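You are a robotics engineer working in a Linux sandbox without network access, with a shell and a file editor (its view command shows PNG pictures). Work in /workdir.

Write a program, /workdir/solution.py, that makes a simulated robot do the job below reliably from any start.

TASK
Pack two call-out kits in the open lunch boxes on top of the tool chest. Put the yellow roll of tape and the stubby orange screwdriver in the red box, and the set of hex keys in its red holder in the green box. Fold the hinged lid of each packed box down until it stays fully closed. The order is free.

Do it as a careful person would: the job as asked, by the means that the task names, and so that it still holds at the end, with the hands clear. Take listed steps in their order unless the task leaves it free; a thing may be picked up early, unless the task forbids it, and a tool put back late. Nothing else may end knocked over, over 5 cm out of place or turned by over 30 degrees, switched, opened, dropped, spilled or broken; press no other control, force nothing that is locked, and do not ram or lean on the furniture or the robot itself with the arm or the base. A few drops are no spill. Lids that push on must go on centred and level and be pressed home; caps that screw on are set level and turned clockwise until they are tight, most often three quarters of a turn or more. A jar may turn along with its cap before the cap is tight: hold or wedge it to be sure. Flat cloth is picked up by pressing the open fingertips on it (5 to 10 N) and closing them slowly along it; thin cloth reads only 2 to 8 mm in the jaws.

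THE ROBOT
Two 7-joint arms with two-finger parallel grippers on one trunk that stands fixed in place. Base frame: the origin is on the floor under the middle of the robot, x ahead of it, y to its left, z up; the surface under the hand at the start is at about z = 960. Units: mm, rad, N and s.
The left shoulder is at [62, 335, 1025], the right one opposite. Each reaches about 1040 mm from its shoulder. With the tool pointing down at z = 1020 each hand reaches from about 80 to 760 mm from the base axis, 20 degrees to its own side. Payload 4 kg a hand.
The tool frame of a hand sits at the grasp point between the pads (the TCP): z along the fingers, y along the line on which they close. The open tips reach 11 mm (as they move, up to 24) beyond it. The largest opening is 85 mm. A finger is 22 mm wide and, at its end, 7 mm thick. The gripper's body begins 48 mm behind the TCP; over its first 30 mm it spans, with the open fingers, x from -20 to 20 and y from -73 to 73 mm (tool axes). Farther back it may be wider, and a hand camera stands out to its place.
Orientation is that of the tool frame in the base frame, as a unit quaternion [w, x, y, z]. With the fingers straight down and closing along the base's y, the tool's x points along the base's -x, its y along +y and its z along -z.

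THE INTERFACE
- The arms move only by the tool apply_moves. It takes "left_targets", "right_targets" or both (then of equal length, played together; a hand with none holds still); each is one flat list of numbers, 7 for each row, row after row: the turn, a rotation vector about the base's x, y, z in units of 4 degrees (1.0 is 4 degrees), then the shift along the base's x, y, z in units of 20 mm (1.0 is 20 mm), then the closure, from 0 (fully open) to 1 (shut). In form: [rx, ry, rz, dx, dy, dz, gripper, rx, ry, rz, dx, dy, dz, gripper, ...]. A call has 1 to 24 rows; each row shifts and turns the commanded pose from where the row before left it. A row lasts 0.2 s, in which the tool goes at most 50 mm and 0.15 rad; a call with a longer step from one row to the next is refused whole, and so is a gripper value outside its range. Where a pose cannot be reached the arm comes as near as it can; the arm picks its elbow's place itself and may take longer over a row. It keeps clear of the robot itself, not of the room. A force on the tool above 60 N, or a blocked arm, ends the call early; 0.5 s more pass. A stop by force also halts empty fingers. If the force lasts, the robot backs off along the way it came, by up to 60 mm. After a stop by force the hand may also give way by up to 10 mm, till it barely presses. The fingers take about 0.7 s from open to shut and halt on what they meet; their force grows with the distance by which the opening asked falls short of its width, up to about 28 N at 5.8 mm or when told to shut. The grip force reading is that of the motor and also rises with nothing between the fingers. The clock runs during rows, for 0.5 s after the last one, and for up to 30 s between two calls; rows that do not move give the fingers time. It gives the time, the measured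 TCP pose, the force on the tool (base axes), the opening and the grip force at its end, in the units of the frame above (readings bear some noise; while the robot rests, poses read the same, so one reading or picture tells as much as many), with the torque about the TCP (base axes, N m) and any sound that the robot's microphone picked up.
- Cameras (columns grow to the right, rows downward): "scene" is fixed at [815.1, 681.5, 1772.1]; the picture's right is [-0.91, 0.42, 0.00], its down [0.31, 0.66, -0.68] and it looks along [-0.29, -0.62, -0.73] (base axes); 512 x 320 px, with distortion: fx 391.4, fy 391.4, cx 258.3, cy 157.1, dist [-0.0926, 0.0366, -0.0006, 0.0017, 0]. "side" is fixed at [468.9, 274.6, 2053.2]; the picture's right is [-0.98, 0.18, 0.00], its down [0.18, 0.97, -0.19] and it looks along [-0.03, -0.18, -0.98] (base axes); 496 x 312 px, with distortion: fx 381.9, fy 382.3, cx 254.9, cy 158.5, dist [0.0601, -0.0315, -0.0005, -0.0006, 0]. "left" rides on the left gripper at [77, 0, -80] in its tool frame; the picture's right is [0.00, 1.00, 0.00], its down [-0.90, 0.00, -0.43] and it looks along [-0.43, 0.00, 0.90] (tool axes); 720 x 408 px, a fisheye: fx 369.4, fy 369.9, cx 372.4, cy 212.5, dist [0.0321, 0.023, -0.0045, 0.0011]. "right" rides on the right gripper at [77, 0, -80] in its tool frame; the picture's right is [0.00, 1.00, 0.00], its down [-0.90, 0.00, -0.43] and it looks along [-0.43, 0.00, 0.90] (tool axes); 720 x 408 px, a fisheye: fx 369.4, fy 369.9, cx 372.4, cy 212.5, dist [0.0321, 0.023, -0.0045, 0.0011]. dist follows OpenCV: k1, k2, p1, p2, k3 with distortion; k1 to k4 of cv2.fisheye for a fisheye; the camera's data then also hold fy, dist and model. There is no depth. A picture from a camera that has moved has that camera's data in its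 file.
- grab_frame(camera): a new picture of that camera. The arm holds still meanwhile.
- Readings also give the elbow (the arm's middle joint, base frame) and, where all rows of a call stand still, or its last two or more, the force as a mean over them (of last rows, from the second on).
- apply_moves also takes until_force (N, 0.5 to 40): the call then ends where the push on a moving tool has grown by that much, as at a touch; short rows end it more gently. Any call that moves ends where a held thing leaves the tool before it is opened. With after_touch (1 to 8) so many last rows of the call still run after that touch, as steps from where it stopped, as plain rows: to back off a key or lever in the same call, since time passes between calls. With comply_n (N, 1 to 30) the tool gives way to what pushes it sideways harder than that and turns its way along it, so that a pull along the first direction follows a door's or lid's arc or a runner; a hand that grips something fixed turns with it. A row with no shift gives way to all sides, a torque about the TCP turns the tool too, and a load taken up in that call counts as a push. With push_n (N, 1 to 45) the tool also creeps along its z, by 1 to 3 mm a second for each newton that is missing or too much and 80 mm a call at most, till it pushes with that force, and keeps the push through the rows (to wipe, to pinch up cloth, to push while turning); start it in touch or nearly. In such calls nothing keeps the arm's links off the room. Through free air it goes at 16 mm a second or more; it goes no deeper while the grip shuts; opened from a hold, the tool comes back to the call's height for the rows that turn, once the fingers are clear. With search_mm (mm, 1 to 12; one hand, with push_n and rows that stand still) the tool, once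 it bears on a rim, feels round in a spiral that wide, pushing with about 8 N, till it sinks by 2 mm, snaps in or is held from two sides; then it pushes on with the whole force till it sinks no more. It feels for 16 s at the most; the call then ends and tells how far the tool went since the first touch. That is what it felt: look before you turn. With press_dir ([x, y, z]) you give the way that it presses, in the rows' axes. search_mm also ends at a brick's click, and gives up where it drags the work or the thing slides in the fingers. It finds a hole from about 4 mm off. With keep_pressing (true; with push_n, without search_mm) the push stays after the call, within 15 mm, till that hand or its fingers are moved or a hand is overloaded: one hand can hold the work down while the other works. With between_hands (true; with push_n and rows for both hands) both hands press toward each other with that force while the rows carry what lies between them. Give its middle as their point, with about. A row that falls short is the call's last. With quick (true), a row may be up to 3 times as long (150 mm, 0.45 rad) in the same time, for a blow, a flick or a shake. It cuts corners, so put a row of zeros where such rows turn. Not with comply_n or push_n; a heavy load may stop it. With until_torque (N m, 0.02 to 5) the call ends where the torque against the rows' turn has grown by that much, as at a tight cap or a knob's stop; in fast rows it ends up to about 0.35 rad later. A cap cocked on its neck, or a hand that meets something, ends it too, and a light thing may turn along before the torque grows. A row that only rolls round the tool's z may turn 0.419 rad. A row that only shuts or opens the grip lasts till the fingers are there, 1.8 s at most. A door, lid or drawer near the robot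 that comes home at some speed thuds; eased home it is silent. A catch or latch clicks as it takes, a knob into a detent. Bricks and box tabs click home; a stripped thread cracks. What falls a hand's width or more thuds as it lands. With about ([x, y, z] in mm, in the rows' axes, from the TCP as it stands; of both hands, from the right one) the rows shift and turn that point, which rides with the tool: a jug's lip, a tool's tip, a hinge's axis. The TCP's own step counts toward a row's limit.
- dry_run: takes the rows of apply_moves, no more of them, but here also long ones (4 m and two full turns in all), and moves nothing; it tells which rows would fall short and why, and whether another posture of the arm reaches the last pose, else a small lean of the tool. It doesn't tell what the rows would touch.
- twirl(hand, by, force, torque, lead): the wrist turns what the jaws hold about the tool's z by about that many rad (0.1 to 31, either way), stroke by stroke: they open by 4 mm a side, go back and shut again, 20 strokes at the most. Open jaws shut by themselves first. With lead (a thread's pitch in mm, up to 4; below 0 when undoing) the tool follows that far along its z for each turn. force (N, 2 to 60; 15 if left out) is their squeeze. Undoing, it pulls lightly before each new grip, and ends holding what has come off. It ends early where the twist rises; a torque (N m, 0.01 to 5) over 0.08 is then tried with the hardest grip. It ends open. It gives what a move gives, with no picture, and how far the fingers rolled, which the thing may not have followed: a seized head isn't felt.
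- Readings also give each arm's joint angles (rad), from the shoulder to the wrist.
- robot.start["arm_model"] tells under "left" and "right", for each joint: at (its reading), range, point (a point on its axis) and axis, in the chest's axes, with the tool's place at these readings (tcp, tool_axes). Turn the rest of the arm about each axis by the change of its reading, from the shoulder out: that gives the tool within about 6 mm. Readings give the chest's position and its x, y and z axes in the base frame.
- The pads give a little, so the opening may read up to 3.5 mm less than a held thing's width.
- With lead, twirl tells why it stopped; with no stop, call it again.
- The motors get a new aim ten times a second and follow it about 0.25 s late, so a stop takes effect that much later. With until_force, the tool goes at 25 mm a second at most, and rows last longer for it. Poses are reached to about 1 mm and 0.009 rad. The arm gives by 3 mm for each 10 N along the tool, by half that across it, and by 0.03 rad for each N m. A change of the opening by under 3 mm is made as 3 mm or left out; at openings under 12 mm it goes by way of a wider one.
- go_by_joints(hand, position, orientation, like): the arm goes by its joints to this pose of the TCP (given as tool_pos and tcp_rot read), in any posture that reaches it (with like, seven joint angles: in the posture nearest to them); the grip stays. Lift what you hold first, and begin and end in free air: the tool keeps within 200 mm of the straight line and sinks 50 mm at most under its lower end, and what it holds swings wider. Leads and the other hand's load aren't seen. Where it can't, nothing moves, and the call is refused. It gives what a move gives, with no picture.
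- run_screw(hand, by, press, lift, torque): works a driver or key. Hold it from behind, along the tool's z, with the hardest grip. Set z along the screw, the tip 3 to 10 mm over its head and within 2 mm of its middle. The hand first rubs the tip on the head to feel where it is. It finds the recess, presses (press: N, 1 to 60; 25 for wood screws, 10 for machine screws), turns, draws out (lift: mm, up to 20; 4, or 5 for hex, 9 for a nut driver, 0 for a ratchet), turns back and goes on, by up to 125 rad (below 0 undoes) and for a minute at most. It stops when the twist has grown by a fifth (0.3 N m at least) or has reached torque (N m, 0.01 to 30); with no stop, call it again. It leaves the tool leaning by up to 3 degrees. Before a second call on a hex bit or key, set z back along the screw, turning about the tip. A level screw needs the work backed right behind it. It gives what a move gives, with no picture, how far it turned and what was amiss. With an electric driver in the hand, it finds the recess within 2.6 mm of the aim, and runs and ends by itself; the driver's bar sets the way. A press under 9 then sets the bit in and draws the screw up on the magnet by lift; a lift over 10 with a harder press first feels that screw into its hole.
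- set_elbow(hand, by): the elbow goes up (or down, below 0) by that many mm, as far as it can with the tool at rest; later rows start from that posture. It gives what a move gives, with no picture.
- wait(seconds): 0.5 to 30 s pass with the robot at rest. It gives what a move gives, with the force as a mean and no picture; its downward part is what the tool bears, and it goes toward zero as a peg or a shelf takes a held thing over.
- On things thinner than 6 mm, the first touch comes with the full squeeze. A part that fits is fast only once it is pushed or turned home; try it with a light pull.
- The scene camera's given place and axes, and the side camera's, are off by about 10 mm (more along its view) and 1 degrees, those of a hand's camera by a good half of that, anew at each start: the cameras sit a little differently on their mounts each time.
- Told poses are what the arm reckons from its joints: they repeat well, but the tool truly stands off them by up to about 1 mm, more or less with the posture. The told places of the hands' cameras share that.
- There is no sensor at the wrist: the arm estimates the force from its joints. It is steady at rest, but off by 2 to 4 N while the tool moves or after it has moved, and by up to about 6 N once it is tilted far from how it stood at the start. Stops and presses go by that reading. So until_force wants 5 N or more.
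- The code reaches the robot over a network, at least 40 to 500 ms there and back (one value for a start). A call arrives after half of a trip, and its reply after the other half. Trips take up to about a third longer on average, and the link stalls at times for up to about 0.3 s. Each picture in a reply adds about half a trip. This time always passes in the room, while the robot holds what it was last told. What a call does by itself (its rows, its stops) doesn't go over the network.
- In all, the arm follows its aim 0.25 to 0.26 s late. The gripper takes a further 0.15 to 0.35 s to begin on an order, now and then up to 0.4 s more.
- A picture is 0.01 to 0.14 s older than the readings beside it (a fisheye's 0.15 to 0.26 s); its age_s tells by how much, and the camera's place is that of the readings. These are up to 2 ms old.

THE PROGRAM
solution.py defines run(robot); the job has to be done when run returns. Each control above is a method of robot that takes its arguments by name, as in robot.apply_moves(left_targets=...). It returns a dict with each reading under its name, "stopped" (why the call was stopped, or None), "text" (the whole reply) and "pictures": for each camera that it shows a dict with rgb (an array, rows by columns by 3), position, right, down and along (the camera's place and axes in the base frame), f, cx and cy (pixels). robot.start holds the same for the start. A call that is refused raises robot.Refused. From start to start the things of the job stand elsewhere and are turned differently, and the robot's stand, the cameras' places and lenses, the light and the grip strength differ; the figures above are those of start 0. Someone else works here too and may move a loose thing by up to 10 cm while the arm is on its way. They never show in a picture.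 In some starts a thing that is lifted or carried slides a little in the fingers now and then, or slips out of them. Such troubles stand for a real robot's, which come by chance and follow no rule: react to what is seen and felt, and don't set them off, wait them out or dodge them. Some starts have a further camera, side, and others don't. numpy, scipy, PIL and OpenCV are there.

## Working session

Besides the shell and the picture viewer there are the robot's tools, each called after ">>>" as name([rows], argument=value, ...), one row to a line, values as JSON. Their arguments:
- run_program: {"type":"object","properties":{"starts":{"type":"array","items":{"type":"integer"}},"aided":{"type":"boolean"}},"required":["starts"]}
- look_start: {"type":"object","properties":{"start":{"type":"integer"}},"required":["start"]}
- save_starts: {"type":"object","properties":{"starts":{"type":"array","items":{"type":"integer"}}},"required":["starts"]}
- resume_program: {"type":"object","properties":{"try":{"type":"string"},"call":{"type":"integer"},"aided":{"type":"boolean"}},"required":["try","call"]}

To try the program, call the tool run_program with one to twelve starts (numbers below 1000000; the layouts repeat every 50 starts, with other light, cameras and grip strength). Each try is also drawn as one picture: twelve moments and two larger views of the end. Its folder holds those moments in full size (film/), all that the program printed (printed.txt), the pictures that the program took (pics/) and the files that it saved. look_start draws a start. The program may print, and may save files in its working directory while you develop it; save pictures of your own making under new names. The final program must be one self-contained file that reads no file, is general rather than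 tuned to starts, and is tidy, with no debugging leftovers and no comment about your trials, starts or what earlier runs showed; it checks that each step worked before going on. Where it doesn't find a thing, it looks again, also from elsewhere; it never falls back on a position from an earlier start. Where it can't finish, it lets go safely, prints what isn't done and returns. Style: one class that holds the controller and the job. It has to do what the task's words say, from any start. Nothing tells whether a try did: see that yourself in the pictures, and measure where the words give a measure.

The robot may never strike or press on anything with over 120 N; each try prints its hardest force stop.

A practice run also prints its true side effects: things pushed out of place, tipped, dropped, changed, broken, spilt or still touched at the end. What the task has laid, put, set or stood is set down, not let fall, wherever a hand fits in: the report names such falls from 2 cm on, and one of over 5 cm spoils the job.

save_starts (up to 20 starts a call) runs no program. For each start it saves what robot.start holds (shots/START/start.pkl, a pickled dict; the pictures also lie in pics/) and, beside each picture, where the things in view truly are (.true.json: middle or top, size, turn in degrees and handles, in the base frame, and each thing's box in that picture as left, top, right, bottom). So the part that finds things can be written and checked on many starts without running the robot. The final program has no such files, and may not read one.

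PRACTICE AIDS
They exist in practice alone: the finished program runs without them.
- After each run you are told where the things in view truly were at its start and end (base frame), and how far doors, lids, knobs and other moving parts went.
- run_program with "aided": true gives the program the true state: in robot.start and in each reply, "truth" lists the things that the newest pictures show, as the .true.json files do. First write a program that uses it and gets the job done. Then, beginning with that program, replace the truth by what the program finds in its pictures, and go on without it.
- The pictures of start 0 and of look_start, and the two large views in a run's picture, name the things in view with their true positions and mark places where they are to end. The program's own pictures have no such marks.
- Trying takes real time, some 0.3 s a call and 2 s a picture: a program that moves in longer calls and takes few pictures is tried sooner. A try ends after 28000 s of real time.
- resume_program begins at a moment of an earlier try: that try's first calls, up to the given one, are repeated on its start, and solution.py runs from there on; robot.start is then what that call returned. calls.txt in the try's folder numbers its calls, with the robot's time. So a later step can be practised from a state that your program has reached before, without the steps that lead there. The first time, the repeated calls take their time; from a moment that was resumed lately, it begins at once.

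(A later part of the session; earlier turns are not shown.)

```bash
cd /workdir/dev; sed -n 800,1150p packer.py
```

```text
    # ------------------------------------------------------------------ planning

    def approaches(self, hand, poses, costs, gap, solids, load=None, load_poses=None):
        """Adds to the costs that of the best straight way out from each pose; gives those ways too.

        The shape of a load, at one of its poses for each, has to come out along with the hand.
        """
        total, ways = np.full(len(poses), np.inf), np.zeros((len(poses), 3))
        costs = costs + self.strain(hand, poses) + sum(3 * (offset(poses, pose) < 25) for pose in self.failed)
        chosen = np.flatnonzero(costs < BARRED)
        if not len(chosen):
            return total, ways
        room = self.hand_room(hand, poses[chosen], gap, solids)
        best = np.argsort(costs[chosen] + risk(room))[:24]
        chosen, room = chosen[best], room[best]
        for slant in (0, 0.5, 1):
            way = (0, 0, 1 - slant) - slant * poses[chosen, :3, 2]
            way *= HOVER / np.linalg.norm(way, axis=1, keepdims=True)
            rises = shift(*(np.linspace(1 / 6, 1, 6)[:, None, None] * way).T.swapaxes(1, 2))
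            along = rises @ poses[chosen]
            rooms = np.minimum(room, self.hand_room(hand, along.reshape(-1, 4, 4), gap, solids).reshape(6, -1))
            risks = risk(rooms) + BARRED * (rooms < 0.5)
            if load:
                risks += risk(self.ball_room(rises @ load_poses[chosen], self.item_balls(load), solids).min(2))
            for count, penalty in ((6, 0), (3, 2)):
                cost = (costs[chosen] + self.strain(hand, along[count - 1]) + risks[:count].max(0)
                        + penalty + 0.05 * slant)
                better = cost < total[chosen]
                total[chosen[better]], ways[chosen[better]] = cost[better], way[better] * count / 6
        return total, ways

    def grasps(self, hand, item):
        """Ways to take hold of an item, the best first.

        The hand may tilt between the pads and, on a long item, sway a little round it.
        """
        shape, solids = item.shape.flat, self.obstacles(hand, item)
        yaws, sways = (np.arange(0, 360, 15), [0]) if shape.symmetry == 24 else ([0, 180], [0, -9, 9, -18, 18])
        yaw, sway, tilt, hold = combos(np.radians(yaws), np.radians(sways),
                                       np.radians([-30, -20, -10, 0, 10, 20, 28, 36, 44]), shape.holds)
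        lowest = 4 + 11 * np.abs(np.sin(tilt)) + 26 * np.abs(np.sin(sway))     # middle of the fingertips
        depth = np.maximum(6, (shape.height / 2 - lowest) / np.cos(tilt))
        grips = (shift(hold, 0, lowest + depth * np.cos(tilt)) @ turn(z=yaw) @ turn(y=-tilt)
                 @ DOWN @ shift(z=depth - self.tip(shape.width)))
        reaches = item.shape.slant @ shift(z=shape.height / 2) @ turn(x=sway) @ shift(z=-shape.height / 2) @ grips
        costs = 1.5 * tilt ** 2 + 5 * np.abs(sway) + (np.abs(hold - shape.holds[0]) / 20) ** 2
        kinds = np.c_[tilt, hold, yaw * (shape.symmetry < 24)]
        options = []
        for kind in np.unique(tilt):
            part = np.flatnonzero(tilt == kind)
            for opening in {min(shape.width + 2 * margin, WIDE) for margin in (4, 9, 16)}:
                slack = (opening - shape.width - shape.height * np.abs(sway[part])) / 2
                poses = item.pose @ reaches[part]
                cost = costs[part] + risk(slack + 3) + BARRED * self.pinches(poses, shape.width, opening, solids)
                cost, ways = self.approaches(hand, poses, cost, opening, solids, item.shape,
                                             np.tile(item.pose, (len(part), 1, 1)))
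                options += [SimpleNamespace(hand=hand, item=item, cost=c, reach=reaches[i], grip=grips[i], way=way,
                                            opening=opening, kind=tuple(kinds[i]))
                            for i, c, way in zip(part, cost, ways) if c < BARRED]
        return sorted(options, key=lambda option: option.cost)

    def spots(self, hand, item, half):
        """Poses in which an item can be set down, and their costs.

        half is 0 for all of its box, 1 or -1 for one end of it, and None for the mat.
        """
        box = item.box
        if half is None:
            poses = (self.mat_spots(35, 70)[:, None] @ turn(z=np.arange(12) * np.pi / 6)).reshape(-1, 4, 4)
            poses = poses[self.support(poses[:, 0, 3], poses[:, 1, 3]) == MAT]
            costs = np.linalg.norm(poses[:, :2, 3] - (520, 0.5 * box.pose[1, 3]), axis=1) / 100
        else:
            x, y, yaw = combos(np.array([46, 56, 66]) * half if half else np.arange(-66, 67, 11),
                               np.arange(-30, 21, 10), np.arange(24) * np.pi / 12)
            poses, costs = box.pose @ shift(x, y, BOX_FLOOR) @ turn(z=yaw), np.zeros(len(x))
        room = self.ball_room(poses, self.item_balls(item.shape.flat), self.obstacles(hand, item)).min(1)
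        free = room > (3 if half is not None else 20)
        return poses[free], (costs + risk(room))[free]

    def best_place(self, hand, item, grip, spots):
        """The best of the spots for an item held in this way."""
        poses, costs = spots
        if not len(poses):
            return SimpleNamespace(cost=np.inf)
        costs = costs + 0.1 * np.abs(self.posture(hand, poses @ grip)[0][:, 6])
        cost, ways = self.approaches(hand, poses @ grip, costs, item.shape.width + 10,
                                     self.obstacles(hand, item), item.shape.flat, poses)
        best = cost.argmin()
        return SimpleNamespace(cost=cost[best], pose=poses[best], way=ways[best])

    def best_transfer(self, grasps, half):
        """The cheapest pair of a grasp and a place that goes with it."""
        best, places, spots = SimpleNamespace(cost=BARRED), {}, {}
        for grasp in grasps:
            if grasp.cost >= best.cost:
                break
            hand, item, key = grasp.hand, grasp.item, (grasp.hand, grasp.kind)
            if hand not in spots:
                spots[hand] = self.spots(hand, item, half)
            if key not in places:
                places[key] = self.best_place(hand, item, grasp.grip, spots[hand])
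            if grasp.cost + places[key].cost < best.cost:
                best = SimpleNamespace(cost=grasp.cost + places[key].cost, grasp=grasp, half=half,
                                       place=places[key])
        return best

    def plan_packing(self, items, aside=False):
        """The easiest item to pack next, or else to set aside for a new grasp.

        The first of two items for a box leaves one end of it free.
        """
        grasps = {item.name: sorted((grasp for hand in SIDE for grasp in self.grasps(hand, item)),
                                    key=lambda grasp: grasp.cost) for item in items}
        if aside:
            return cheapest(self.best_transfer(options, None) for options in grasps.values())
        plans = []
        for box in self.boxes:
            names = [item.name for item in items if item.box is box]
            if len(names) == 1:
                plans.append(self.best_transfer(grasps[names[0]], 0))
            elif names:
                splits = [[self.best_transfer(grasps[name], half * end) for name, end in zip(names, (1, -1))]
                          for half in (1, -1)]
                plans += min(splits, key=lambda pair: sum(plan.cost for plan in pair))
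        return cheapest(plans)

    def touching(self, poses, way, solids):
        """Backs the shut hand out of solids along a way until it just touches them.

        Gives the poses, the room of each ball, the points that touch and the normals there.
        """
        balls, share = self.hand_balls(0), np.ones(len(poses))
        for step in 0.5 ** np.arange(1, 8):
            nearer = shift(*np.outer(way, share - step)) @ poses
            share -= step * (self.ball_room(nearer, balls, solids).min(1) > 0)
        poses = shift(*np.outer(way, share)) @ poses
        room = self.ball_room(poses, balls, solids)
        contact = moved(poses, balls[:, :3])[np.arange(len(poses)), room.argmin(1)]
        ahead, behind = (self.distance(contact[:, None] + step * np.eye(3), solids) for step in (0.5, -0.5))
        return poses, room, contact, ahead - behind

    def fingers_on(self, hand, spot, outward, sideways, roll):
        """Poses in which the lowest point of the shut fingers is at a spot."""
        poses = self.to_poses(hand, np.c_[np.tile(spot, (len(roll), 1)), outward, sideways, roll])
        pads = moved(poses, self.hand_balls(0)[:PADS, :3])
        lowest = pads[np.arange(len(roll)), pads[..., 2].argmin(1)] - (0, 0, 3.7)
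        return shift(*(spot - lowest).T) @ poses

    def plan_stroke(self, hand, item, way):
        """A stroke of the shut fingers that pushes an item along a level way."""
        others, ahead = self.obstacles(hand, item), way / np.linalg.norm(way)
        outward, sideways, roll = np.radians(combos(range(-10, 61, 10), range(-50, 51, 10), range(-135, 136, 15)))
        middle = (item.pose @ (item.shape.holds[0], 0, 5, 1))[:3]
        poses, room, _, normal = self.touching(self.fingers_on(hand, middle, outward, sideways, roll),
                                               -90 * ahead, self.solids([item]))
        costs = (outward ** 2 + sideways ** 2 + 0.1 * np.abs(roll) + 20 * (1 + normal @ ahead) ** 2
                 + risk(room[:, FINGERS:].min(1)) + self.strain(hand, shift(*way) @ poses))
        for share in (0.3, 0.6, 1):
            costs += risk(self.hand_room(hand, shift(*share * way) @ poses, 0, others))
        starts, ends = shift(*-6 * ahead) @ poses, shift(*way - 6 * ahead) @ poses
        costs, ways_in = self.approaches(hand, starts, costs, 0, self.obstacles(hand, None))
        pushed = [(shift(*way) @ item.pose, slab) for slab in item.shape.slabs]
        costs, ways_out = self.approaches(hand, ends, costs, 0, others + pushed)
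        i = costs.argmin()
        return SimpleNamespace(cost=costs[i], hand=hand, item=item, way=way, hover=shift(*ways_in[i]) @ starts[i],
                               start=starts[i], end=shift(*way) @ poses[i], exit=[ends[i], shift(*ways_out[i]) @ ends[i]])

    def plan_pushing(self, item):
        """The easiest push that brings a hemmed-in item to where it can be grasped."""
        start, best = item.pose, SimpleNamespace(cost=BARRED)
        balls, solids = self.item_balls(item.shape), self.solids(
            thing for thing in [self.chest] + self.things if thing is not item)
        for heading, length in zip(*combos(np.radians(item.shape.pushes), (20, 45, 75, 120))):
            way = length * (start @ turn(z=heading))[:3, 0]
            room = self.ball_room(shift(*np.outer(way, np.linspace(0, 1, 8))) @ start, balls, solids).min(1)
            if room.min() < min(room[0], 8) - 2:
                continue
            plan = cheapest(self.plan_stroke(hand, item, way) for hand in SIDE)
            if plan.cost < best.cost:
                item.pose = shift(*way) @ start
                plan.cost += min([grasp.cost for hand in SIDE for grasp in self.grasps(hand, item)] + [BARRED])
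                item.pose, best = start, cheapest([best, plan])
        return best

    def lid_touches(self, hand, box, trials, others):
        """Judges ways to lay the shut fingers against the back of a lid.

        A trial is x and y on the lid, and the tool's outward lean, sideways lean and roll.
        Gives costs, the poses at the touch, those just clear of it, and the points that touch.
        """
        angle, balls = box.shape.angle, self.hand_balls(0)
        lid, solids = box.pose @ self.lid_pose(angle), [(box.pose, slab) for slab in self.lid_slabs(angle)]
        tips = moved(lid, np.c_[trials[:, :2], np.full(len(trials), LID_HEIGHT)])
        poses = self.to_poses(hand, np.c_[tips, trials[:, 2:]]) @ shift(z=4 - self.tip(0))
        poses, room, contact, normal = self.touching(poses, 64 * lid[:3, 2], solids)
        opening = np.cross(contact - (box.pose @ (0, *HINGE, 1))[:3], box.pose[:3, 0])
        square = (normal * opening).sum(1) / np.linalg.norm(opening, axis=1)
        overlap = -self.ball_room(poses, balls[:PADS], [(lid, self.slab(shift(z=-500), *BOX, 1000))]).min(1)
        clear = shift(*12 * normal.T) @ poses
        costs = (trials ** 2 @ (1e-4, 0, 0.5, 0.5, 0.03) + 6 * (1 - square) ** 2 + BARRED * (square < 0.35)
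                 + risk(overlap - 8) + 0.3 * risk(room[:, PADS:].min(1)) + risk(room[:, FINGERS:].min(1) - 4)
                 + self.strain(hand, clear) + risk(self.hand_room(hand, clear, 0, others) - 10))
        return costs, poses, clear, contact

    def plan_folding(self, hand, box):
        """An arc on which the shut fingers push a lid from behind until it goes on by itself."""
        others = self.obstacles(hand, box) + [(box.pose, box.shape.slabs[0])]
        low, high = np.array([(-100, -58, 0, -1.1, -2.5), (100, -15, 1.35, 1.1, 2.5)])
        trials = self.rng.uniform(low, high, (2500, 5))
        for spread in (0.1, 0.05):
            best = trials[np.argsort(self.lid_touches(hand, box, trials, others)[0])[:40]]
            trials = np.tile(best, (25, 1)) + spread * (high - low) * self.rng.normal(size=(1000, 5))
            trials = np.vstack([best, trials.clip(low, high)])
        costs, poses, clear, contacts = self.lid_touches(hand, box, trials, others)
        angles = np.linspace(box.shape.angle, LID_FALLS if box.shape.angle > LID_FALLS + 10 * DEG else 5 * DEG, 11)
        swings = [box.pose @ self.lid_pose(angle) @ np.linalg.inv(box.pose @ self.lid_pose(angles[0])) for angle in angles]
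        lids = [[(box.pose, slab) for slab in self.lid_slabs(angle)] for angle in angles]
        body, best = self.hand_balls(0)[FINGERS:], SimpleNamespace(cost=BARRED)
        for rank, i in enumerate(np.argsort(costs)[:120]):
            if costs[i] >= best.cost or rank > 20 and best.cost < EASY:
                break
            arc = shift(*(moved(np.array(swings), contacts[i:i + 1])[:, 0] - contacts[i]).T) @ poses[i]
            room = min(self.hand_room(hand, arc, 0, others).min(),
                       *(self.ball_room(arc[:k + 1], body, lid).min() for k, lid in enumerate(lids)))
            (entering,), (way_in,) = self.approaches(hand, clear[i:i + 1], 0, 0, others + lids[0])
            (leaving,), (way_out,) = self.approaches(hand, arc[-4:-3], 0, 0, others + lids[-1])
            cost = costs[i] + risk(room) + BARRED * (room < 1) + self.strain(hand, arc).max() + entering + leaving
            if cost < best.cost:
                best = SimpleNamespace(cost=cost, hand=hand, box=box, hover=shift(*way_in) @ clear[i],
                                       clear=clear[i], arc=arc, exit=[arc[-4], shift(*way_out) @ arc[-4]])
        return best

    def plan_pressing(self, hand, box):
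        """A pose in which the shut fingers rest on the front of a closed lid."""
        outward, sideways, roll = np.radians(combos(range(0, 51, 10), (0, -20, 20), range(-90, 91, 45)))
        spot = (box.pose @ (0, -42, HINGE[1] + LID_HEIGHT, 1))[:3]
        poses = self.fingers_on(hand, spot, outward, sideways, roll)
        costs = outward ** 2 + sideways ** 2 + 0.1 * np.abs(roll) + offset(self.tool(hand), poses[0]) / 500
        cost, ways = self.approaches(hand, shift(z=15) @ poses, costs, 0, self.obstacles(hand, None))
        best = cost.argmin()
        return SimpleNamespace(cost=cost[best], hand=hand, box=box, pose=poses[best],
                               hover=shift(*ways[best]) @ shift(z=15) @ poses[best])

    def options(self):
        """What could be done next, as pairs of an action and its plan, the most welcome first."""
        for box in self.boxes:
            if box.shut or box.lost or self.unpacked(box):
                continue
            if box.shape.angle < 10 * DEG:
                yield self.press, cheapest(self.plan_pressing(hand, box) for hand in SIDE)
            else:
                yield self.fold, cheapest(self.plan_folding(hand, box) for hand in SIDE)
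        items = [item for item in self.unpacked(*self.boxes)
                 if not item.lost and not item.box.lost and item.box.shape.angle > LID_FALLS]
        if not items:
            return
        yield self.pick, self.plan_packing(items)
        for item in items:
            plan = self.plan_pushing(item)
            plan.cost += 2
            yield self.push, plan
        plan = self.plan_packing(items, aside=True)
        plan.cost += 2 * EASY
        yield self.pick, plan

    def choose(self):
        """The first easy option, or else the cheapest one; no action if nothing can be done."""
        choices = [(None, SimpleNamespace(cost=BARRED))]
        for choice in self.options():
            choices.append(choice)
            if choice[1].cost < EASY:
                break
        return min(choices, key=lambda choice: choice[1].cost)

    def route(self, hand, start, goal, gap):
        """Poses, a row apart, on straight legs round all obstacles; a load stays low and over the chest."""
        item = self.held and self.held.item
        solids = self.obstacles(hand, item)
        balls = item and self.item_balls(item.shape)

        def judge(coords):
            poses = self.to_poses(hand, coords)
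            room = self.hand_room(hand, poses, gap, solids)
            toll = 1 + self.strain(hand, poses)
            if item:
                load = poses @ np.linalg.inv(self.held.grip)
                room = np.minimum(room, self.ball_room(load, balls, solids).min(1))
                spot = (np.linalg.inv(self.chest.pose) @ load)[:, :2, 3]
                toll += np.maximum(coords[:, 2] - MAT - 90, 0) / 30 + 3 * ramp((CHEST - np.abs(spot)).min(1), 70, 0)
            return toll + 2 * risk(room / 2.5) + BARRED * (room < 4), room

        def leg(i, j):
            return np.linspace(nodes[i], nodes[j], int(lengths[i, j] / 10) + 2)

        ends = np.array([self.to_coords(hand, start), self.to_coords(hand, goal)])
        exits = [self.to_coords(hand, pose) for end in (start, goal) for far in (40, 90, 150, 220)
                 for pose in (shift(z=far) @ end, end @ shift(z=-far))]
        count, low = 500, min(ends[:, 2].min(), MAT + (300 if self.chest.lost else 90))
        nodes = ends[0] + np.clip(self.rng.uniform(-0.25, 1.25, (count, 1)), 0, 1) * (ends[1] - ends[0])
        nodes += self.rng.normal(size=(count, 6)) * (90, 90, 0, 0.25, 0.2, 0.4) * self.rng.uniform(0, 1.5, (count, 1))
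        nodes[:, 2] = low + (1320 - low) * self.rng.uniform(size=count) ** 2
        nodes = np.vstack([exits, nodes])
        nodes = np.vstack([ends, nodes[judge(nodes)[0] < 20][:100]])
        tolls, rooms = judge(nodes)
        lengths = np.linalg.norm((nodes[:, None] - nodes) * (1, 1, 1, 270, 270, 270), axis=-1)
        first, second = np.triu_indices(len(nodes), 1)
        middles = judge((nodes[first] + nodes[second]) / 2)[0]
        tolls[:2] = 1
        costs = np.zeros_like(lengths)
        costs[first, second] = lengths[first, second] * (tolls[first] + 2 * middles + tolls[second]) / 4 + 25
        costs, known, legs = costs + costs.T, set(), [(0, 0)]
        while not known.issuperset(legs):       # a leg's true cost is found once it seems to be needed
            for i, j in set(legs) - known:
                costs[i, j] = costs[j, i] = lengths[i, j] * judge(leg(i, j))[0].mean() + 25
                known |= {(i, j), (j, i)}
            previous, path = dijkstra(costs, indices=0, return_predecessors=True)[1], [1]
            while path[0] != 0:
                path.insert(0, previous[path[0]])
            legs = list(zip(path, path[1:]))
        rows, least = [], np.inf
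        for i, j in legs:
            coords = leg(i, j)
            room = judge(coords)[1]
            run = np.linspace(0, lengths[i, j], len(coords))
            pace = np.minimum(np.clip(room, 14, 28 if item else 40), 10 + 0.7 * np.minimum(run, run[::-1]))
            clock = np.r_[0, np.cumsum(np.diff(run) / pace[1:])]
            ticks = np.linspace(0, clock[-1], int(clock[-1]) + 2)[1:]
            rows.append(np.stack([np.interp(ticks, clock, column) for column in coords.T], 1))
            least = min(least, room.min())
        self.note("route", hand, len(legs), sum(map(len, rows)), least, len(known))
        require(least > min(2, *rooms[:2] - 1), f"no free way for the {hand} hand")
        return self.to_poses(hand, np.vstack(rows))

    # ------------------------------------------------------------------ moving

    def command(self, control, **arguments):
        """Runs a control and keeps its readings; gives why it was stopped, if it was."""
        self.state = control(**arguments)
        self.clicks += "heard: click" in self.state["text"]
        if self.held:
            self.held.item.pose = self.tool(self.held.hand) @ np.linalg.inv(self.held.grip)
        return self.state["stopped"]

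    def follow(self, hand, waypoints, step=42, **guard):
        """Takes a hand straight from pose to pose, so many mm a row; tells whether it got there."""
        poses = np.vstack([line(start, goal, step) for start, goal in zip([self.tool(hand), *waypoints], waypoints)])
        for first in range(0, len(poses), 24):
            chain = np.vstack([[self.tool(hand)], poses[first:first + 24]])
            spins = Rotation.from_matrix(chain[1:, :3, :3] @ chain[:-1, :3, :3].swapaxes(1, 2)).as_rotvec()
            rows = np.c_[spins / (4 * DEG), np.diff(chain[:, :3, 3], axis=0) / 20,
                         np.full(len(spins), 1 - self.jaws[hand] / WIDE)]
```

```bash
cd /workdir/dev; sed -n 1150,1460p packer.py
```

```text
                         np.full(len(spins), 1 - self.jaws[hand] / WIDE)]
            stopped = self.command(self.robot.apply_moves, **{hand + "_targets": rows.ravel().tolist()}, **guard)
            self.note("moved", hand, chain[-1])
            if stopped or offset(self.tool(hand), chain[-1]) > 8:
                self.check_load()
                return False
        return True

    def travel(self, hand, goal, opening=None):
        """Takes a hand to a pose round all obstacles, once the other one is out of the way.

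        Its jaws are first set to the opening, if one is given, at a place where they have room.
        """
        if opening not in (None, self.jaws[hand]):
            if self.hand_room(hand, self.tool(hand)[None], opening, self.obstacles(hand, None))[0] < 5:
                self.travel(hand, self.station(hand, PARK))
            self.set_jaws(hand, opening)
        for arm, pose in ((OTHER[hand], self.station(OTHER[hand], PARK)), (hand, goal)):
            if offset(self.tool(arm), pose) > 4:
                require(self.follow(arm, self.route(arm, self.tool(arm), pose, self.gap(arm))),
                        f"the {arm} hand did not get where it was sent")

    def creep(self, hand, waypoints, setback, step=4, force=8):
        """Takes a hand slowly along a way on which it should not meet anything."""
        if not self.follow(hand, waypoints, step, until_force=force):
            self.failed.append(waypoints[-1])
            raise RuntimeError(setback)

    def set_jaws(self, hand, opening):
        self.jaws[hand] = opening
        self.follow(hand, np.tile(self.tool(hand), (6, 1, 1)))

    def unfold(self, hand):
        """Parks a hand that is up in free air by its joints, with the elbow up."""
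        pose = self.station(hand, PARK)
        x, y, z, w = Rotation.from_matrix(pose[:3, :3]).as_quat().tolist()
        self.command(self.robot.go_by_joints, hand=hand, position=pose[:3, 3].tolist(),
                     orientation=[w, x, y, z], like=self.posture(hand, pose[None])[0][0].tolist())

    # ------------------------------------------------------------------ looking

    def snap(self, *hands):
        """New views from the hands' cameras, taken at rest."""
        self.command(self.robot.wait, seconds=0.5)
        return [self.view(hand, self.robot.grab_frame(camera=hand)["pictures"][hand]) for hand in hands]

    def exposed(self):
        """The small things that are neither in a hand nor under a lid."""
        return [item for item in self.items if not (self.held and self.held.item is item)
                and (item.box.shape.angle > LID_FALLS or self.unpacked(item.box))] + [self.socket]

    def survey(self):
        """Looks at the whole top with each hand, from more places if that was not enough before."""
        self.surveys += 1
        views = self.first_views
        for hand in sorted(SIDE, key=lambda hand: -offset(self.tool(hand), self.station(hand, PARK))):
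            for spot in LOOKOUTS + MORE_LOOKOUTS * (self.surveys > 1):
                self.travel(hand, self.station(hand, spot), WIDE)
                views = views + self.snap(hand)
        if any(thing.pose is None for thing in [self.chest] + self.boxes):
            self.find_chest(views)
            require(not self.chest.lost, "the tool chest was not found")
            for box in self.boxes:
                self.find_box(box, views, calibrate=True)
                if abs(box.shape.angle - LID_OPEN) < 8 * DEG:
                    box.shape = self.box_shape(box.colour, LID_OPEN)
            require(not any(box.lost for box in self.boxes), "a lunch box was not found")
            self.fit_boxes(self.boxes, views, (10, 6, 4, 3), 1.0, calibrate=True)
            self.find_chest(views)
        self.first_views = []
        self.update(views, self.things)

    def observe(self, *watched):
        self.update(self.snap(*SIDE), watched)

    def update(self, views, watched):
        """Checks where all things are and measures the watched ones; what lies in a box moves with it."""
        for box in self.boxes:
            before = box.pose
            contents = [thing for thing in self.items if not thing.lost and self.inside(thing, box)
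                        and not (self.held and self.held.item is thing)]
            self.track_box(box, views)
            for thing in contents:
                thing.pose = box.pose @ np.linalg.inv(before) @ thing.pose
        for thing in self.exposed():
            self.track_small(thing, views, any(thing is other for other in watched))
        self.note("observed", views)

    # ------------------------------------------------------------------ the job

    def check_load(self):
        """Notices when a held item is no longer between the fingers."""
        if self.held:
            self.command(self.robot.wait, seconds=0.6)
            if self.gap(self.held.hand) < 15:
                item, self.held = self.held.item, None
                item.pose, item.lost, item.dropped = None, True, True
                require(False, f"the {item.name} slipped out of the fingers")

    def confirm(self, item, planned, tolerance, *watched):
        """Looks whether an item still lies as it did when the plan was made."""
        shape = item.shape
        self.observe(*watched)
        require(not item.lost and item.shape is shape and offset(item.pose, planned) < tolerance,
                f"the {item.name} is not where it was")

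    def way_is_free(self, hand, pose, way, gap, item):
        poses = shift(*np.outer(way, np.linspace(0, 1, 8))) @ pose
        return self.hand_room(hand, poses, gap, self.obstacles(hand, item)).min() > 0

    def withdraw(self):
        """Backs a hand that is down among the things out by the way planned for that."""
        while self.exit:
            hand, pose = self.exit[0]
            self.follow(hand, [pose], 10)
            self.exit.pop(0)

    def pick(self, plan):
        """Takes an item, looking at it again on the way down, and lifts it."""
        grasp = plan.grasp
        hand, item, planned, shape = grasp.hand, grasp.item, grasp.item.pose, grasp.item.shape
        self.note("picking", item.name, hand, plan.half, grasp.cost, plan.place.cost,
                  np.degrees(grasp.kind[0]), np.degrees(np.arcsin(grasp.reach[2, 1])), grasp.kind[1], grasp.opening, grasp.way)
        self.travel(hand, shift(*grasp.way) @ planned @ grasp.reach, grasp.opening)
        self.exit = [(hand, self.tool(hand))]
        for share in (0.45, 0):
            self.confirm(item, planned, 10, item)
            goal = item.pose @ grasp.reach
            require(self.way_is_free(hand, goal, grasp.way, grasp.opening, item)
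                    and not self.pinches(goal, shape.width, grasp.opening, self.obstacles(hand, item)),
                    f"something is in the way round the {item.name}")
            self.creep(hand, [shift(*share * grasp.way) @ goal], f"the fingers met something near the {item.name}")
        self.confirm(item, planned, 10)
        self.set_jaws(hand, 0)
        self.note("gripped", item.name, self.gap(hand))
        gripped = any(abs(self.gap(hand) - way.width) < 7 for way in item.shapes)
        if not gripped:
            self.failed.append(self.tool(hand))
            self.set_jaws(hand, grasp.opening)
        require(gripped, f"the fingers did not close on the {item.name}")
        self.held = SimpleNamespace(hand=hand, item=item, grip=grasp.grip, half=plan.half, tries=0)
        item.shape = shape.flat
        self.exit = [(hand, shift(*grasp.way) @ self.tool(hand))]
        self.withdraw()

    def put(self):
        """Sets the held item down by touch, in its box or else on the mat, and looks at it there."""
        hand, item, grip, half = self.held.hand, self.held.item, self.held.grip, self.held.half
        box, planned = item.box, item.box.pose
        place = self.best_place(hand, item, grip, self.spots(hand, item, half))
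        if box.lost and self.held.tries or place.cost >= BARRED or self.held.tries > 2:
            half, place = None, self.best_place(hand, item, grip, self.spots(hand, item, None))
        require(place.cost < BARRED, f"there is no room to set the {item.name} down")
        self.held.tries += 1
        self.note("putting", item.name, half, place.cost, place.way)
        self.travel(hand, shift(*place.way) @ place.pose @ grip)
        self.observe()
        goal = place.pose @ grip
        if half is not None:
            require(not box.lost and offset(box.pose, planned) < 8, f"the {box.name} is not where it was")
            goal = box.pose @ np.linalg.inv(planned) @ goal
        require(self.way_is_free(hand, goal, place.way, self.gap(hand), item),
                f"something is where the {item.name} was to go")
        self.exit = [(hand, shift(*place.way) @ goal)]
        if self.follow(hand, [shift(*10 * place.way / place.way[2]) @ goal], 4, until_force=8):
            self.follow(hand, [shift(z=-6) @ goal], 1.5, until_force=7)
        height = self.tool(hand)[2, 3] - goal[2, 3]
        self.note("touched", height)
        if height > 7 + 7 * self.held.tries:      # it may have slid down in the fingers
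            self.failed.append(goal)
            raise RuntimeError(f"the {item.name} met something on its way down")
        self.held, item.pose, item.dropped = None, goal @ np.linalg.inv(grip), False
        self.set_jaws(hand, item.shape.width + 10)
        self.withdraw()
        self.observe(item)

    def push(self, plan):
        """Slides an item out into the open with the shut fingers."""
        hand, item, planned = plan.hand, plan.item, plan.item.pose
        self.note("pushing", item.name, hand, plan.cost, plan.way, np.degrees(self.to_coords(hand, plan.start)[3:]))
        self.travel(hand, plan.hover, 0)
        self.exit = [(hand, plan.hover)]
        self.confirm(item, planned, 5)
        self.creep(hand, [plan.start], f"the fingers met something beside the {item.name}")
        self.exit.insert(0, (hand, plan.start))
        self.creep(hand, [plan.end], f"the {item.name} did not slide", force=12)
        item.pose = shift(*plan.way) @ planned
        self.exit = [(hand, pose) for pose in plan.exit]
        self.withdraw()
        self.observe(item)

    def reach_lid(self, plan):
        """Brings the shut fingers near a lid; gives how its box has shifted since the plan was made."""
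        box, planned = plan.box, plan.box.pose
        self.travel(plan.hand, plan.hover, 0)
        angle, unpacked = box.shape.angle, len(self.unpacked(box))
        self.observe()
        require(not box.lost and offset(box.pose, planned) < 8 and abs(box.shape.angle - angle) < 5 * DEG
                and len(self.unpacked(box)) == unpacked, f"the {box.name} is not as it was")
        self.exit = [(plan.hand, plan.hover)]
        return box.pose @ np.linalg.inv(planned)

    def fold(self, plan):
        """Pushes a lid along its arc; if its catch is not heard, looks where the lid has ended up."""
        hand, box = plan.hand, plan.box
        self.note("folding", box.name, hand, plan.cost, np.degrees(self.to_coords(hand, plan.clear)[3:]))
        correction, clicks = self.reach_lid(plan), self.clicks
        self.creep(hand, [correction @ plan.clear], f"the fingers met something behind the {box.name}", 5, 10)
        self.creep(hand, correction @ plan.arc, f"the lid of the {box.name} did not give way", 42, 15)
        self.exit = [(hand, correction @ pose) for pose in plan.exit]
        self.withdraw()
        box.clicked = self.clicks > clicks
        box.shape, box.lost = self.box_shape(box.colour, 0), not box.clicked
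        self.observe()

    def press(self, plan):
        """Presses a lid home; it is shut if its catch has clicked or it stays at a shut lid's height."""
        hand, box = plan.hand, plan.box
        self.note("pressing", box.name, hand, plan.cost)
        goal, clicks = self.reach_lid(plan) @ plan.pose, self.clicks
        if self.follow(hand, [shift(z=15) @ goal], 5, until_force=10):
            self.follow(hand, [shift(z=-14) @ goal], 1.5, until_force=10 if box.clicked else 25)
        height = self.tool(hand)[2, 3] - goal[2, 3]
        self.withdraw()
        box.clicked = box.clicked or self.clicks > clicks
        self.note("pressed", height, box.clicked, box.shape.angle / DEG)
        box.shut = bool(-10 < height < (4 if box.clicked else -3))
        require(box.shut, f"the lid of the {box.name} did not go home")

    def unpacked(self, *boxes):
        """The items for these boxes that are not in them, or that fell in rather than being set down."""
        return [item for item in self.items for box in boxes if item.box is box
                and (item.lost or item.dropped or box.pose is None or not self.inside(item, box))]

    def step(self):
        """Does the next part of the job that the state of things calls for; tells if there was one."""
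        if self.held:
            self.put()
            return True
        missing = {thing.name for thing in self.things if thing.lost}
        if missing - self.missing:
            self.surveys = 0
        self.missing = missing
        action, plan = (None, None) if missing and self.surveys < 2 else self.choose()
        if action:
            self.surveys = self.surveys if missing else 0
            action(plan)
        elif self.surveys < 2:
            self.survey()
        elif any(item.dropped for item in self.items):
            for item in self.items:     # what fell into its box and cannot be taken up again stays there
                item.dropped = False
        else:
            return False
        return True

    def attempt(self, action, *arguments):
        """Runs an action; gives its result, or None after a setback, which it prints."""
        try:
            return action(*arguments)
        except (RuntimeError, self.robot.Refused) as setback:
            print(f"Setback: {setback}.")
            return None

    def let_go(self):
        """Lowers what is still held until it rests on something, and releases it there."""
        if self.held:
            hand, item = self.held.hand, self.held.item
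            self.exit = [(hand, self.tool(hand))]
            self.follow(hand, [shift(z=MAT - 6 - item.pose[2, 3]) @ self.tool(hand)], 3, until_force=7)
            self.held, item.lost = None, True
            self.set_jaws(hand, item.shape.width + 10)
            self.withdraw()

    def recover(self):
        self.withdraw()
        if all(box.pose is not None for box in self.boxes):
            self.observe()

    def run(self):
        """Works until both boxes are shut or nothing more can be done, then takes the hands clear."""
        self.first_views = [self.view(hand, self.state["pictures"][hand]) for hand in SIDE]
        for hand in ("right", "left", "right"):
            if offset(self.tool(hand), self.station(hand, PARK)) > 10:
                self.attempt(self.unfold, hand)
        for _ in range(MOST_STEPS):
            went_on = self.attempt(self.step)
            if went_on is None:
                self.attempt(self.recover)
            elif not went_on or all(box.shut for box in self.boxes):
                break
        self.attempt(self.let_go)
        for hand in SIDE:
            self.attempt(self.travel, hand, self.station(hand, PARK))
        undone = [f"the {item.name} is not in the {item.box.name}" for item in self.unpacked(*self.boxes)]
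        undone += [f"the {box.name} is not shut" for box in self.boxes if not box.shut]
        print("Not done: " + "; ".join(undone) + "." if undone else "Both kits are packed and shut.")

    def note(self, *a): pass


def run(robot):
    KitPacker(robot).run()
```

```bash
cd /workdir/dev; cat wrap.py; echo -----; cat build.py; echo -----; cat rp.py; echo -----; cat prop2.py; echo ----; cat ed.py; echo ---; cat st.sh; cat summ.py
```

```text
import sys,pickle,time,traceback,numpy as np,cv2
import packer
from packer import *
np.set_printoptions(precision=1,suppress=True,linewidth=200)
NAMES={'tape':'insulating tape','screwdriver':'stubby screwdriver','hex key set':'hex key set','socket':'wheel socket'}
def fmt(a):
    if isinstance(a,(float,np.floating)): return f'{a:.2f}'
    if isinstance(a,tuple): return '('+' '.join(map(fmt,a))+')'
    return str(a)
STAGE=False
def desc(sh): return f"h{getattr(sh,'height',0)}/{sh.flat.least} slant {np.degrees(np.arctan2(sh.slant[0,2],sh.slant[2,2])):.0f}"
class Spy:
    def __init__(s,r,K): s.r=r; s.K=K; s.start=r.start; s.Refused=r.Refused; s.n=0; s.pics=0
    def __getattr__(s,name):
        f=getattr(s.r,name)
        def g(**k):
            s.n+=1
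            o=f(**k)
            if name=='grab_frame':
                s.pics+=1
                for t in o.get('truth') or []: s.K.truth[t['name']+('' if t['name']!='lunch box' else '')]=t
                s.K.newtruth+=o.get('truth') or []
                s.K.store.append((s.n,k['camera'],{a:b for a,b in o['pictures'][k['camera']].items() if a!='rgb'},cv2.imencode('.png',o['pictures'][k['camera']]['rgb'])[1],{a:b for a,b in s.K.state.items() if a not in('pictures','arm_model')},o.get('truth')))
            else:
                extra=[l for l in o['text'].split('\n') if 'heard' in l or 'reach' in l or 'slip' in l or 'left the' in l]
                if o['stopped'] or extra: s.K.log('   !!',name,'stopped:',str(o['stopped'])[:90],[e[:150] for e in extra if 'stopped in' not in e])
            return o
        return g
class Debug(KitPacker):
    def __init__(s,robot):
        s.truth={}; s.newtruth=[]; s.store=[]; s.f=open('log.txt','w'); s.t0=time.time(); s.models=[]; s.staged=set(); s.told=None
        super().__init__(Spy(robot,s))
    def log(s,*a):
        print(f'{s.robot.n:3d} {s.state["t"]:5.0f}s',*map(fmt,a),file=s.f,flush=True)
    def err(s,t):
        if t.pose is None: return 'LOST'
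        T=[x for x in s.newtruth if x['name']==NAMES.get(t.name,'lunch box')]
        if not T: return '-'
        T=min(T[::-1],key=lambda x:np.linalg.norm(t.pose[:2,3]-x['centre'][:2]))
        yaw=np.degrees(np.arctan2(t.pose[1,0],t.pose[0,0]))
        return np.r_[t.pose[:2,3]-T['centre'][:2],((yaw-T['yaw']+180)%360-180)*(t.shape.symmetry<24)]
    def note(s,*a):
        if a[0]=='moved':
            h,goal=a[1:]; T=s.tool(h); q=np.array(s.state[h+'_joint angles']); dq=q-s.posture(h,T[None])[0][0]
            s.log('     mv',h,T[:3,3],'off',T[:3,3]-goal[:3,3],'F',np.array(s.state[h+'_contact_force']),'gap',s.gap(h),'q',np.round(q,1),'dq',np.abs(dq[4:]).max()); return
        if a[0]=='observed':
            s.models.append((s.robot.n,{t.name:(t.pose,getattr(t.shape,'angle',None),t.lost,[x is t.shape for x in t.shapes+t.propped].index(True) if not hasattr(t,'colour') else 0) for t in s.things+[s.chest]},dict(s.mount)))
            if s.held:
                T=[x for x in s.newtruth if x['name']==NAMES[s.held.item.name]]
                if T: s.log('   held',np.array(T[0]['centre'])-(s.held.item.pose@[0,0,s.held.item.shape.height/2,1])[:3],{k:v for k,v in T[0].items() if k in('yaw','tilt','size')})
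            if s.told:
                T=[x for x in s.newtruth if x['name']==NAMES[s.told.name]]
                if T: s.log('LANDED',s.told.name,np.array(T[-1]['centre']),'yaw',T[-1]['yaw'],'tilt',T[-1].get('tilt'),'local',(np.linalg.inv(s.told.box.pose)@np.r_[T[-1]['centre'],1])[:3]); s.told=None
            if s.newtruth: s.log('   err',*[f'{t.name[:5]}{s.err(t)}' for t in s.things])
            s.newtruth=[]; return
        if a[0]=='search' and len(a)>5: a=a[:-1]+(desc(a[-1]),)
        s.log('  ' if a[0] in('track','search','route') else '',*a)
    def survey(s,*a,**k):
        s.newtruth=[]; super().survey(*a,**k); s.note('observed')
    def check_load(s):
        if s.held: s.log('   load at',s.held.item.pose[:3,3],'gap',s.gap(s.held.hand))
        super().check_load()
    def put(s):
        h=s.held
        if STAGE and h.item.name not in s.staged and h.half is not None:
            s.staged.add(h.item.name); item=h.item; rng=np.random.default_rng(int(time.time()*1000)%2**31)
            place=s.best_place(h.hand,item,h.grip,s.spots(h.hand,item,h.half))
            path=s.route(h.hand,s.tool(h.hand),shift(*place.way)@place.pose@h.grip,s.gap(h.hand))
            fine=np.vstack([line(a,b,3) for a,b in zip(path,path[1:])])
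            at=(fine@np.linalg.inv(h.grip))[:,:3,3]*(1,1,0)+(0,0,MAT+20)
            d=s.distance(at,[(item.box.pose,s.slab(shift(z=-200),*BOX,400))])
            want=rng.uniform(-22,22); k=int(np.argmax(d<want))
            keep=[p for p in path if np.argmin(offset(fine,p))<k]+[fine[k]]
            s.follow(h.hand,keep); s.log('STAGE drop',item.name,want,item.pose[:3,3])
            s.held=None; s.set_jaws(h.hand,min(85,item.shape.width+12)); s.set_jaws(h.hand,0)
            item.pose,item.lost,item.dropped=None,True,True; s.told=item
            raise RuntimeError('staged drop of '+item.name)
        super().put()
    def step(s):
        try: return super().step()
        except Exception as e: s.log('SETBACK',repr(e)); raise
def run(robot):
    if 'arm_model' not in robot.start or robot.start['t']>1:
        st=robot.wait(seconds=0.5)
        for h in SIDE:
            dz=1250-st[h+'_tool_pos'][2]
            if dz>20: st=robot.apply_moves(**{h+'_targets':[0,0,0,0,0,dz/200,0]*10})
            else: st=robot.apply_moves(**{h+'_targets':[0,0,0,0,0,0,0]*4})
        st=robot.wait(seconds=0.5); st['arm_model']=pickle.load(open('/workdir/shots/0/start.pkl','rb'))['arm_model']
        st['pictures']={h:robot.grab_frame(camera=h)['pictures'][h] for h in SIDE}
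        class R:
            start=st
            def __getattr__(s,n,r=robot): return getattr(r,n)
        robot=R()
    K=Debug(robot)
    try: K.run()
    except Exception: K.log(traceback.format_exc()); print(traceback.format_exc()[-600:])
    K.log('END shut',[b.shut for b in K.boxes],'pics',K.robot.pics,'real',time.time()-K.t0)
    print('shut',[b.shut for b in K.boxes],'t',K.state['t'])
    pickle.dump({'start':{k:v for k,v in robot.start.items()},'store':K.store,'models':K.models},open('rec.pkl','wb'))
-----
import ast,sys
if sys.argv[1] in('dev','stage'):
    import shutil,time,os
    d=f'/workdir/dev/snap/{int(time.time())}'; os.makedirs(d); [shutil.copy(f'/workdir/dev/{f}',d) for f in('packer.py','wrap.py')]
    open('/workdir/solution.py','w').write(f"import sys; sys.path.insert(0,'{d}')\nimport wrap; wrap.STAGE={sys.argv[1]=='stage'}\nfrom wrap import run\n"); sys.exit()
s=open('/workdir/dev/packer.py').read(); L=s.split('\n'); drop=set()
for n in ast.walk(ast.parse(s)):
    if isinstance(n,ast.Expr) and isinstance(n.value,ast.Call) and getattr(n.value.func,'attr','')=='note': drop|=set(range(n.lineno-1,n.end_lineno))
    if isinstance(n,ast.FunctionDef) and n.name=='note': drop|=set(range(n.lineno-2,n.end_lineno))
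out='\n'.join(l for i,l in enumerate(L) if i not in drop); compile(out,'s','exec'); assert 'note' not in out
open('/workdir/solution.py','w').write(out); print(len(out.split('\n')),'lines; longest',max(map(len,out.split('\n'))))
-----
import sys,glob,pickle,time,numpy as np,cv2
from types import SimpleNamespace as NS
from packer import *
from wrap import fmt,NAMES,desc
from dbg import draw,sheet
np.set_printoptions(precision=1,suppress=True,linewidth=200)
class Rec:
    def __init__(s,run):
        s.D=pickle.load(open(glob.glob(f'/workdir/runs/{run}*/rec.pkl')[0],'rb')); s.K=KitPacker(NS(start=s.D['start']))
        s.K.note=lambda *a:print('     ',*[desc(x) if hasattr(x,'slant') else fmt(x) for x in a]) if a[0]!='observed' else 0
        s.pics={n:(cam,dict(pic,rgb=cv2.imdecode(png,1)),state,truth) for n,cam,pic,png,state,truth in s.D['store']}
    def view(s,n):
        cam,pic,state,truth=s.pics[n]; s.K.state=state; v=s.K.view(cam,pic); v.truth=truth; v.n=n; return v
    def model(s,n):
        m=[m for m in s.D['models'] if m[0]<=n][-1]; K=s.K; K.mount=dict(m[2])
        for t in K.things+[K.chest]:
            t.pose,a,t.lost=m[1][t.name][:3]
            if len(m[1][t.name])>3: t.shape=(t.shapes+t.propped)[m[1][t.name][3]]
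            if a is not None: t.shape=K.box_shape(t.colour,a); t.shut=a<0.1
        return K
if __name__=='__main__':
    R=Rec(sys.argv[1]); ns=list(map(int,sys.argv[2:])); print(list(R.pics))
    ims=[]
    for n in ns:
        K=R.model(min([m[0] for m in R.D['models'] if m[0]>=n] or [9999])); im=draw(K,R.view(n)); cv2.putText(im,str(n),(5,20),0,0.7,(0,255,255),2); ims.append(im)
    cv2.imwrite('/tmp/a.png',sheet(ims,2,1.0) if len(ims)<=6 else sheet(ims,3,0.75))
-----
from prop import *
CASES=[('021_start208','hex key set',58),('021_start208','hex key set',157),('021_start208','tape',137),('021_start208','tape',157),('021_start209','tape',186),('021_start213','screwdriver',189),('021_start208','screwdriver',286),('020_start126','hex key set',58),('020_start127','tape',72),('020_start134','hex key set',143)]
for run,name,n in CASES:
    R=Rec(run); K=R.model(n); T=truth(R,name,n); print(run,name,T['centre'],T['yaw'],T.get('tilt'))
    it=[t for t in K.items if t.name==name][0]; it.dropped=True; it.lost=True; it.pose=None
    views=[R.view(k) for k in [k for k in R.pics if k<=n][-(12 if n==189 else 6):]]
    t=time.time(); K.find_small(it,views); t=time.time()-t
    if it.lost: continue
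    print(f'      {t:.0f}s err',(it.pose@it.shape.slant@(0,0,it.shape.height/2,1))[:3]-T['centre'],end=' ')
    for o in K.items:
        if o is not it: o.lost=True
    K.boxes[it.box is K.boxes[0]].shut=True; K.state=dict(K.state)
    act,p=K.choose(); print(act and act.__name__,round(p.cost,1),getattr(p,'half','-'),hasattr(p,'grasp') and np.degrees(K.to_coords(p.grasp.hand,it.pose@p.grasp.reach)[3:]))
----
class Ed:
    def __init__(s,f='/workdir/dev/packer.py'): s.f=f; s.s=open(f).read()
    def rep(s,a,b,n=1):
        assert s.s.count(a)==n,(s.s.count(a),a)
        s.s=s.s.replace(a,b)
    def block(s,first,nxt,new):
        i=s.s.index(first); j=s.s.index(nxt,i) if nxt else len(s.s)
        s.s=s.s[:i]+new+s.s[j:]
    def save(s): open(s.f,'w').write(s.s)
---
#!/bin/bash
for d in /workdir/runs/$1*; do echo "== $(basename $d)"; grep -E "search|picking|SETB|pushing|gripped|touched|STAGE|LANDED|Trace|Error" $d/log.txt | tail -n +7 | grep -v "staged drop" | cut -c1-125; done
import sys,glob,re,numpy as np
for d in sorted(sum([glob.glob(f'/workdir/runs/{a}*/log.txt') for a in sys.argv[1:]],[])):
    L=open(d).read().split('\n'); g=lambda k:[l.split(k)[1].split() for l in L if k in l]
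    num=lambda s:[float(x) for x in re.findall(r'-?\d+\.?\d*',s)]
    first=[num(l.split('search')[1])[0] for l in L if ' search ' in l][:6]
    held=[np.abs(num(l.split('held')[1])[:3]).max() for l in L if '  held [' in l]; tilt=[num(l.split('tilt')[1])[0] for l in L if '  held [' in l]
    room=min(float(x[3]) for x in g(' route ')); cost=[num(l.split('picking')[1].replace('None','9'))[1:3] for l in L if ' picking ' in l]
    print(d.split('/')[3],'first',first,'srch',sum(' search ' in l for l in L),'cost',[round(sum(c),1) for c in cost],'fold',[num(l.split('folding')[1])[0] for l in L if ' folding ' in l],'held',[float(h) for h in held],tilt,'touch',[x[0] for x in g(' touched ')],'press',[x[0]+x[1][0] for x in g(' pressed ')],'room',room,L[-2].split('END')[-1][:22])
    for l in L:
        if 'SETBACK' in l and 'staged' not in l or 'LANDED' in l or 'STAGE' in l or 'load at' in l and num(l)[-1]<20 or 'pushing' in l or '!!' in l and 'force on the tool changed' not in l and 'heard: click' not in l or 'Trace' in l: print('      ',l[:170])
```

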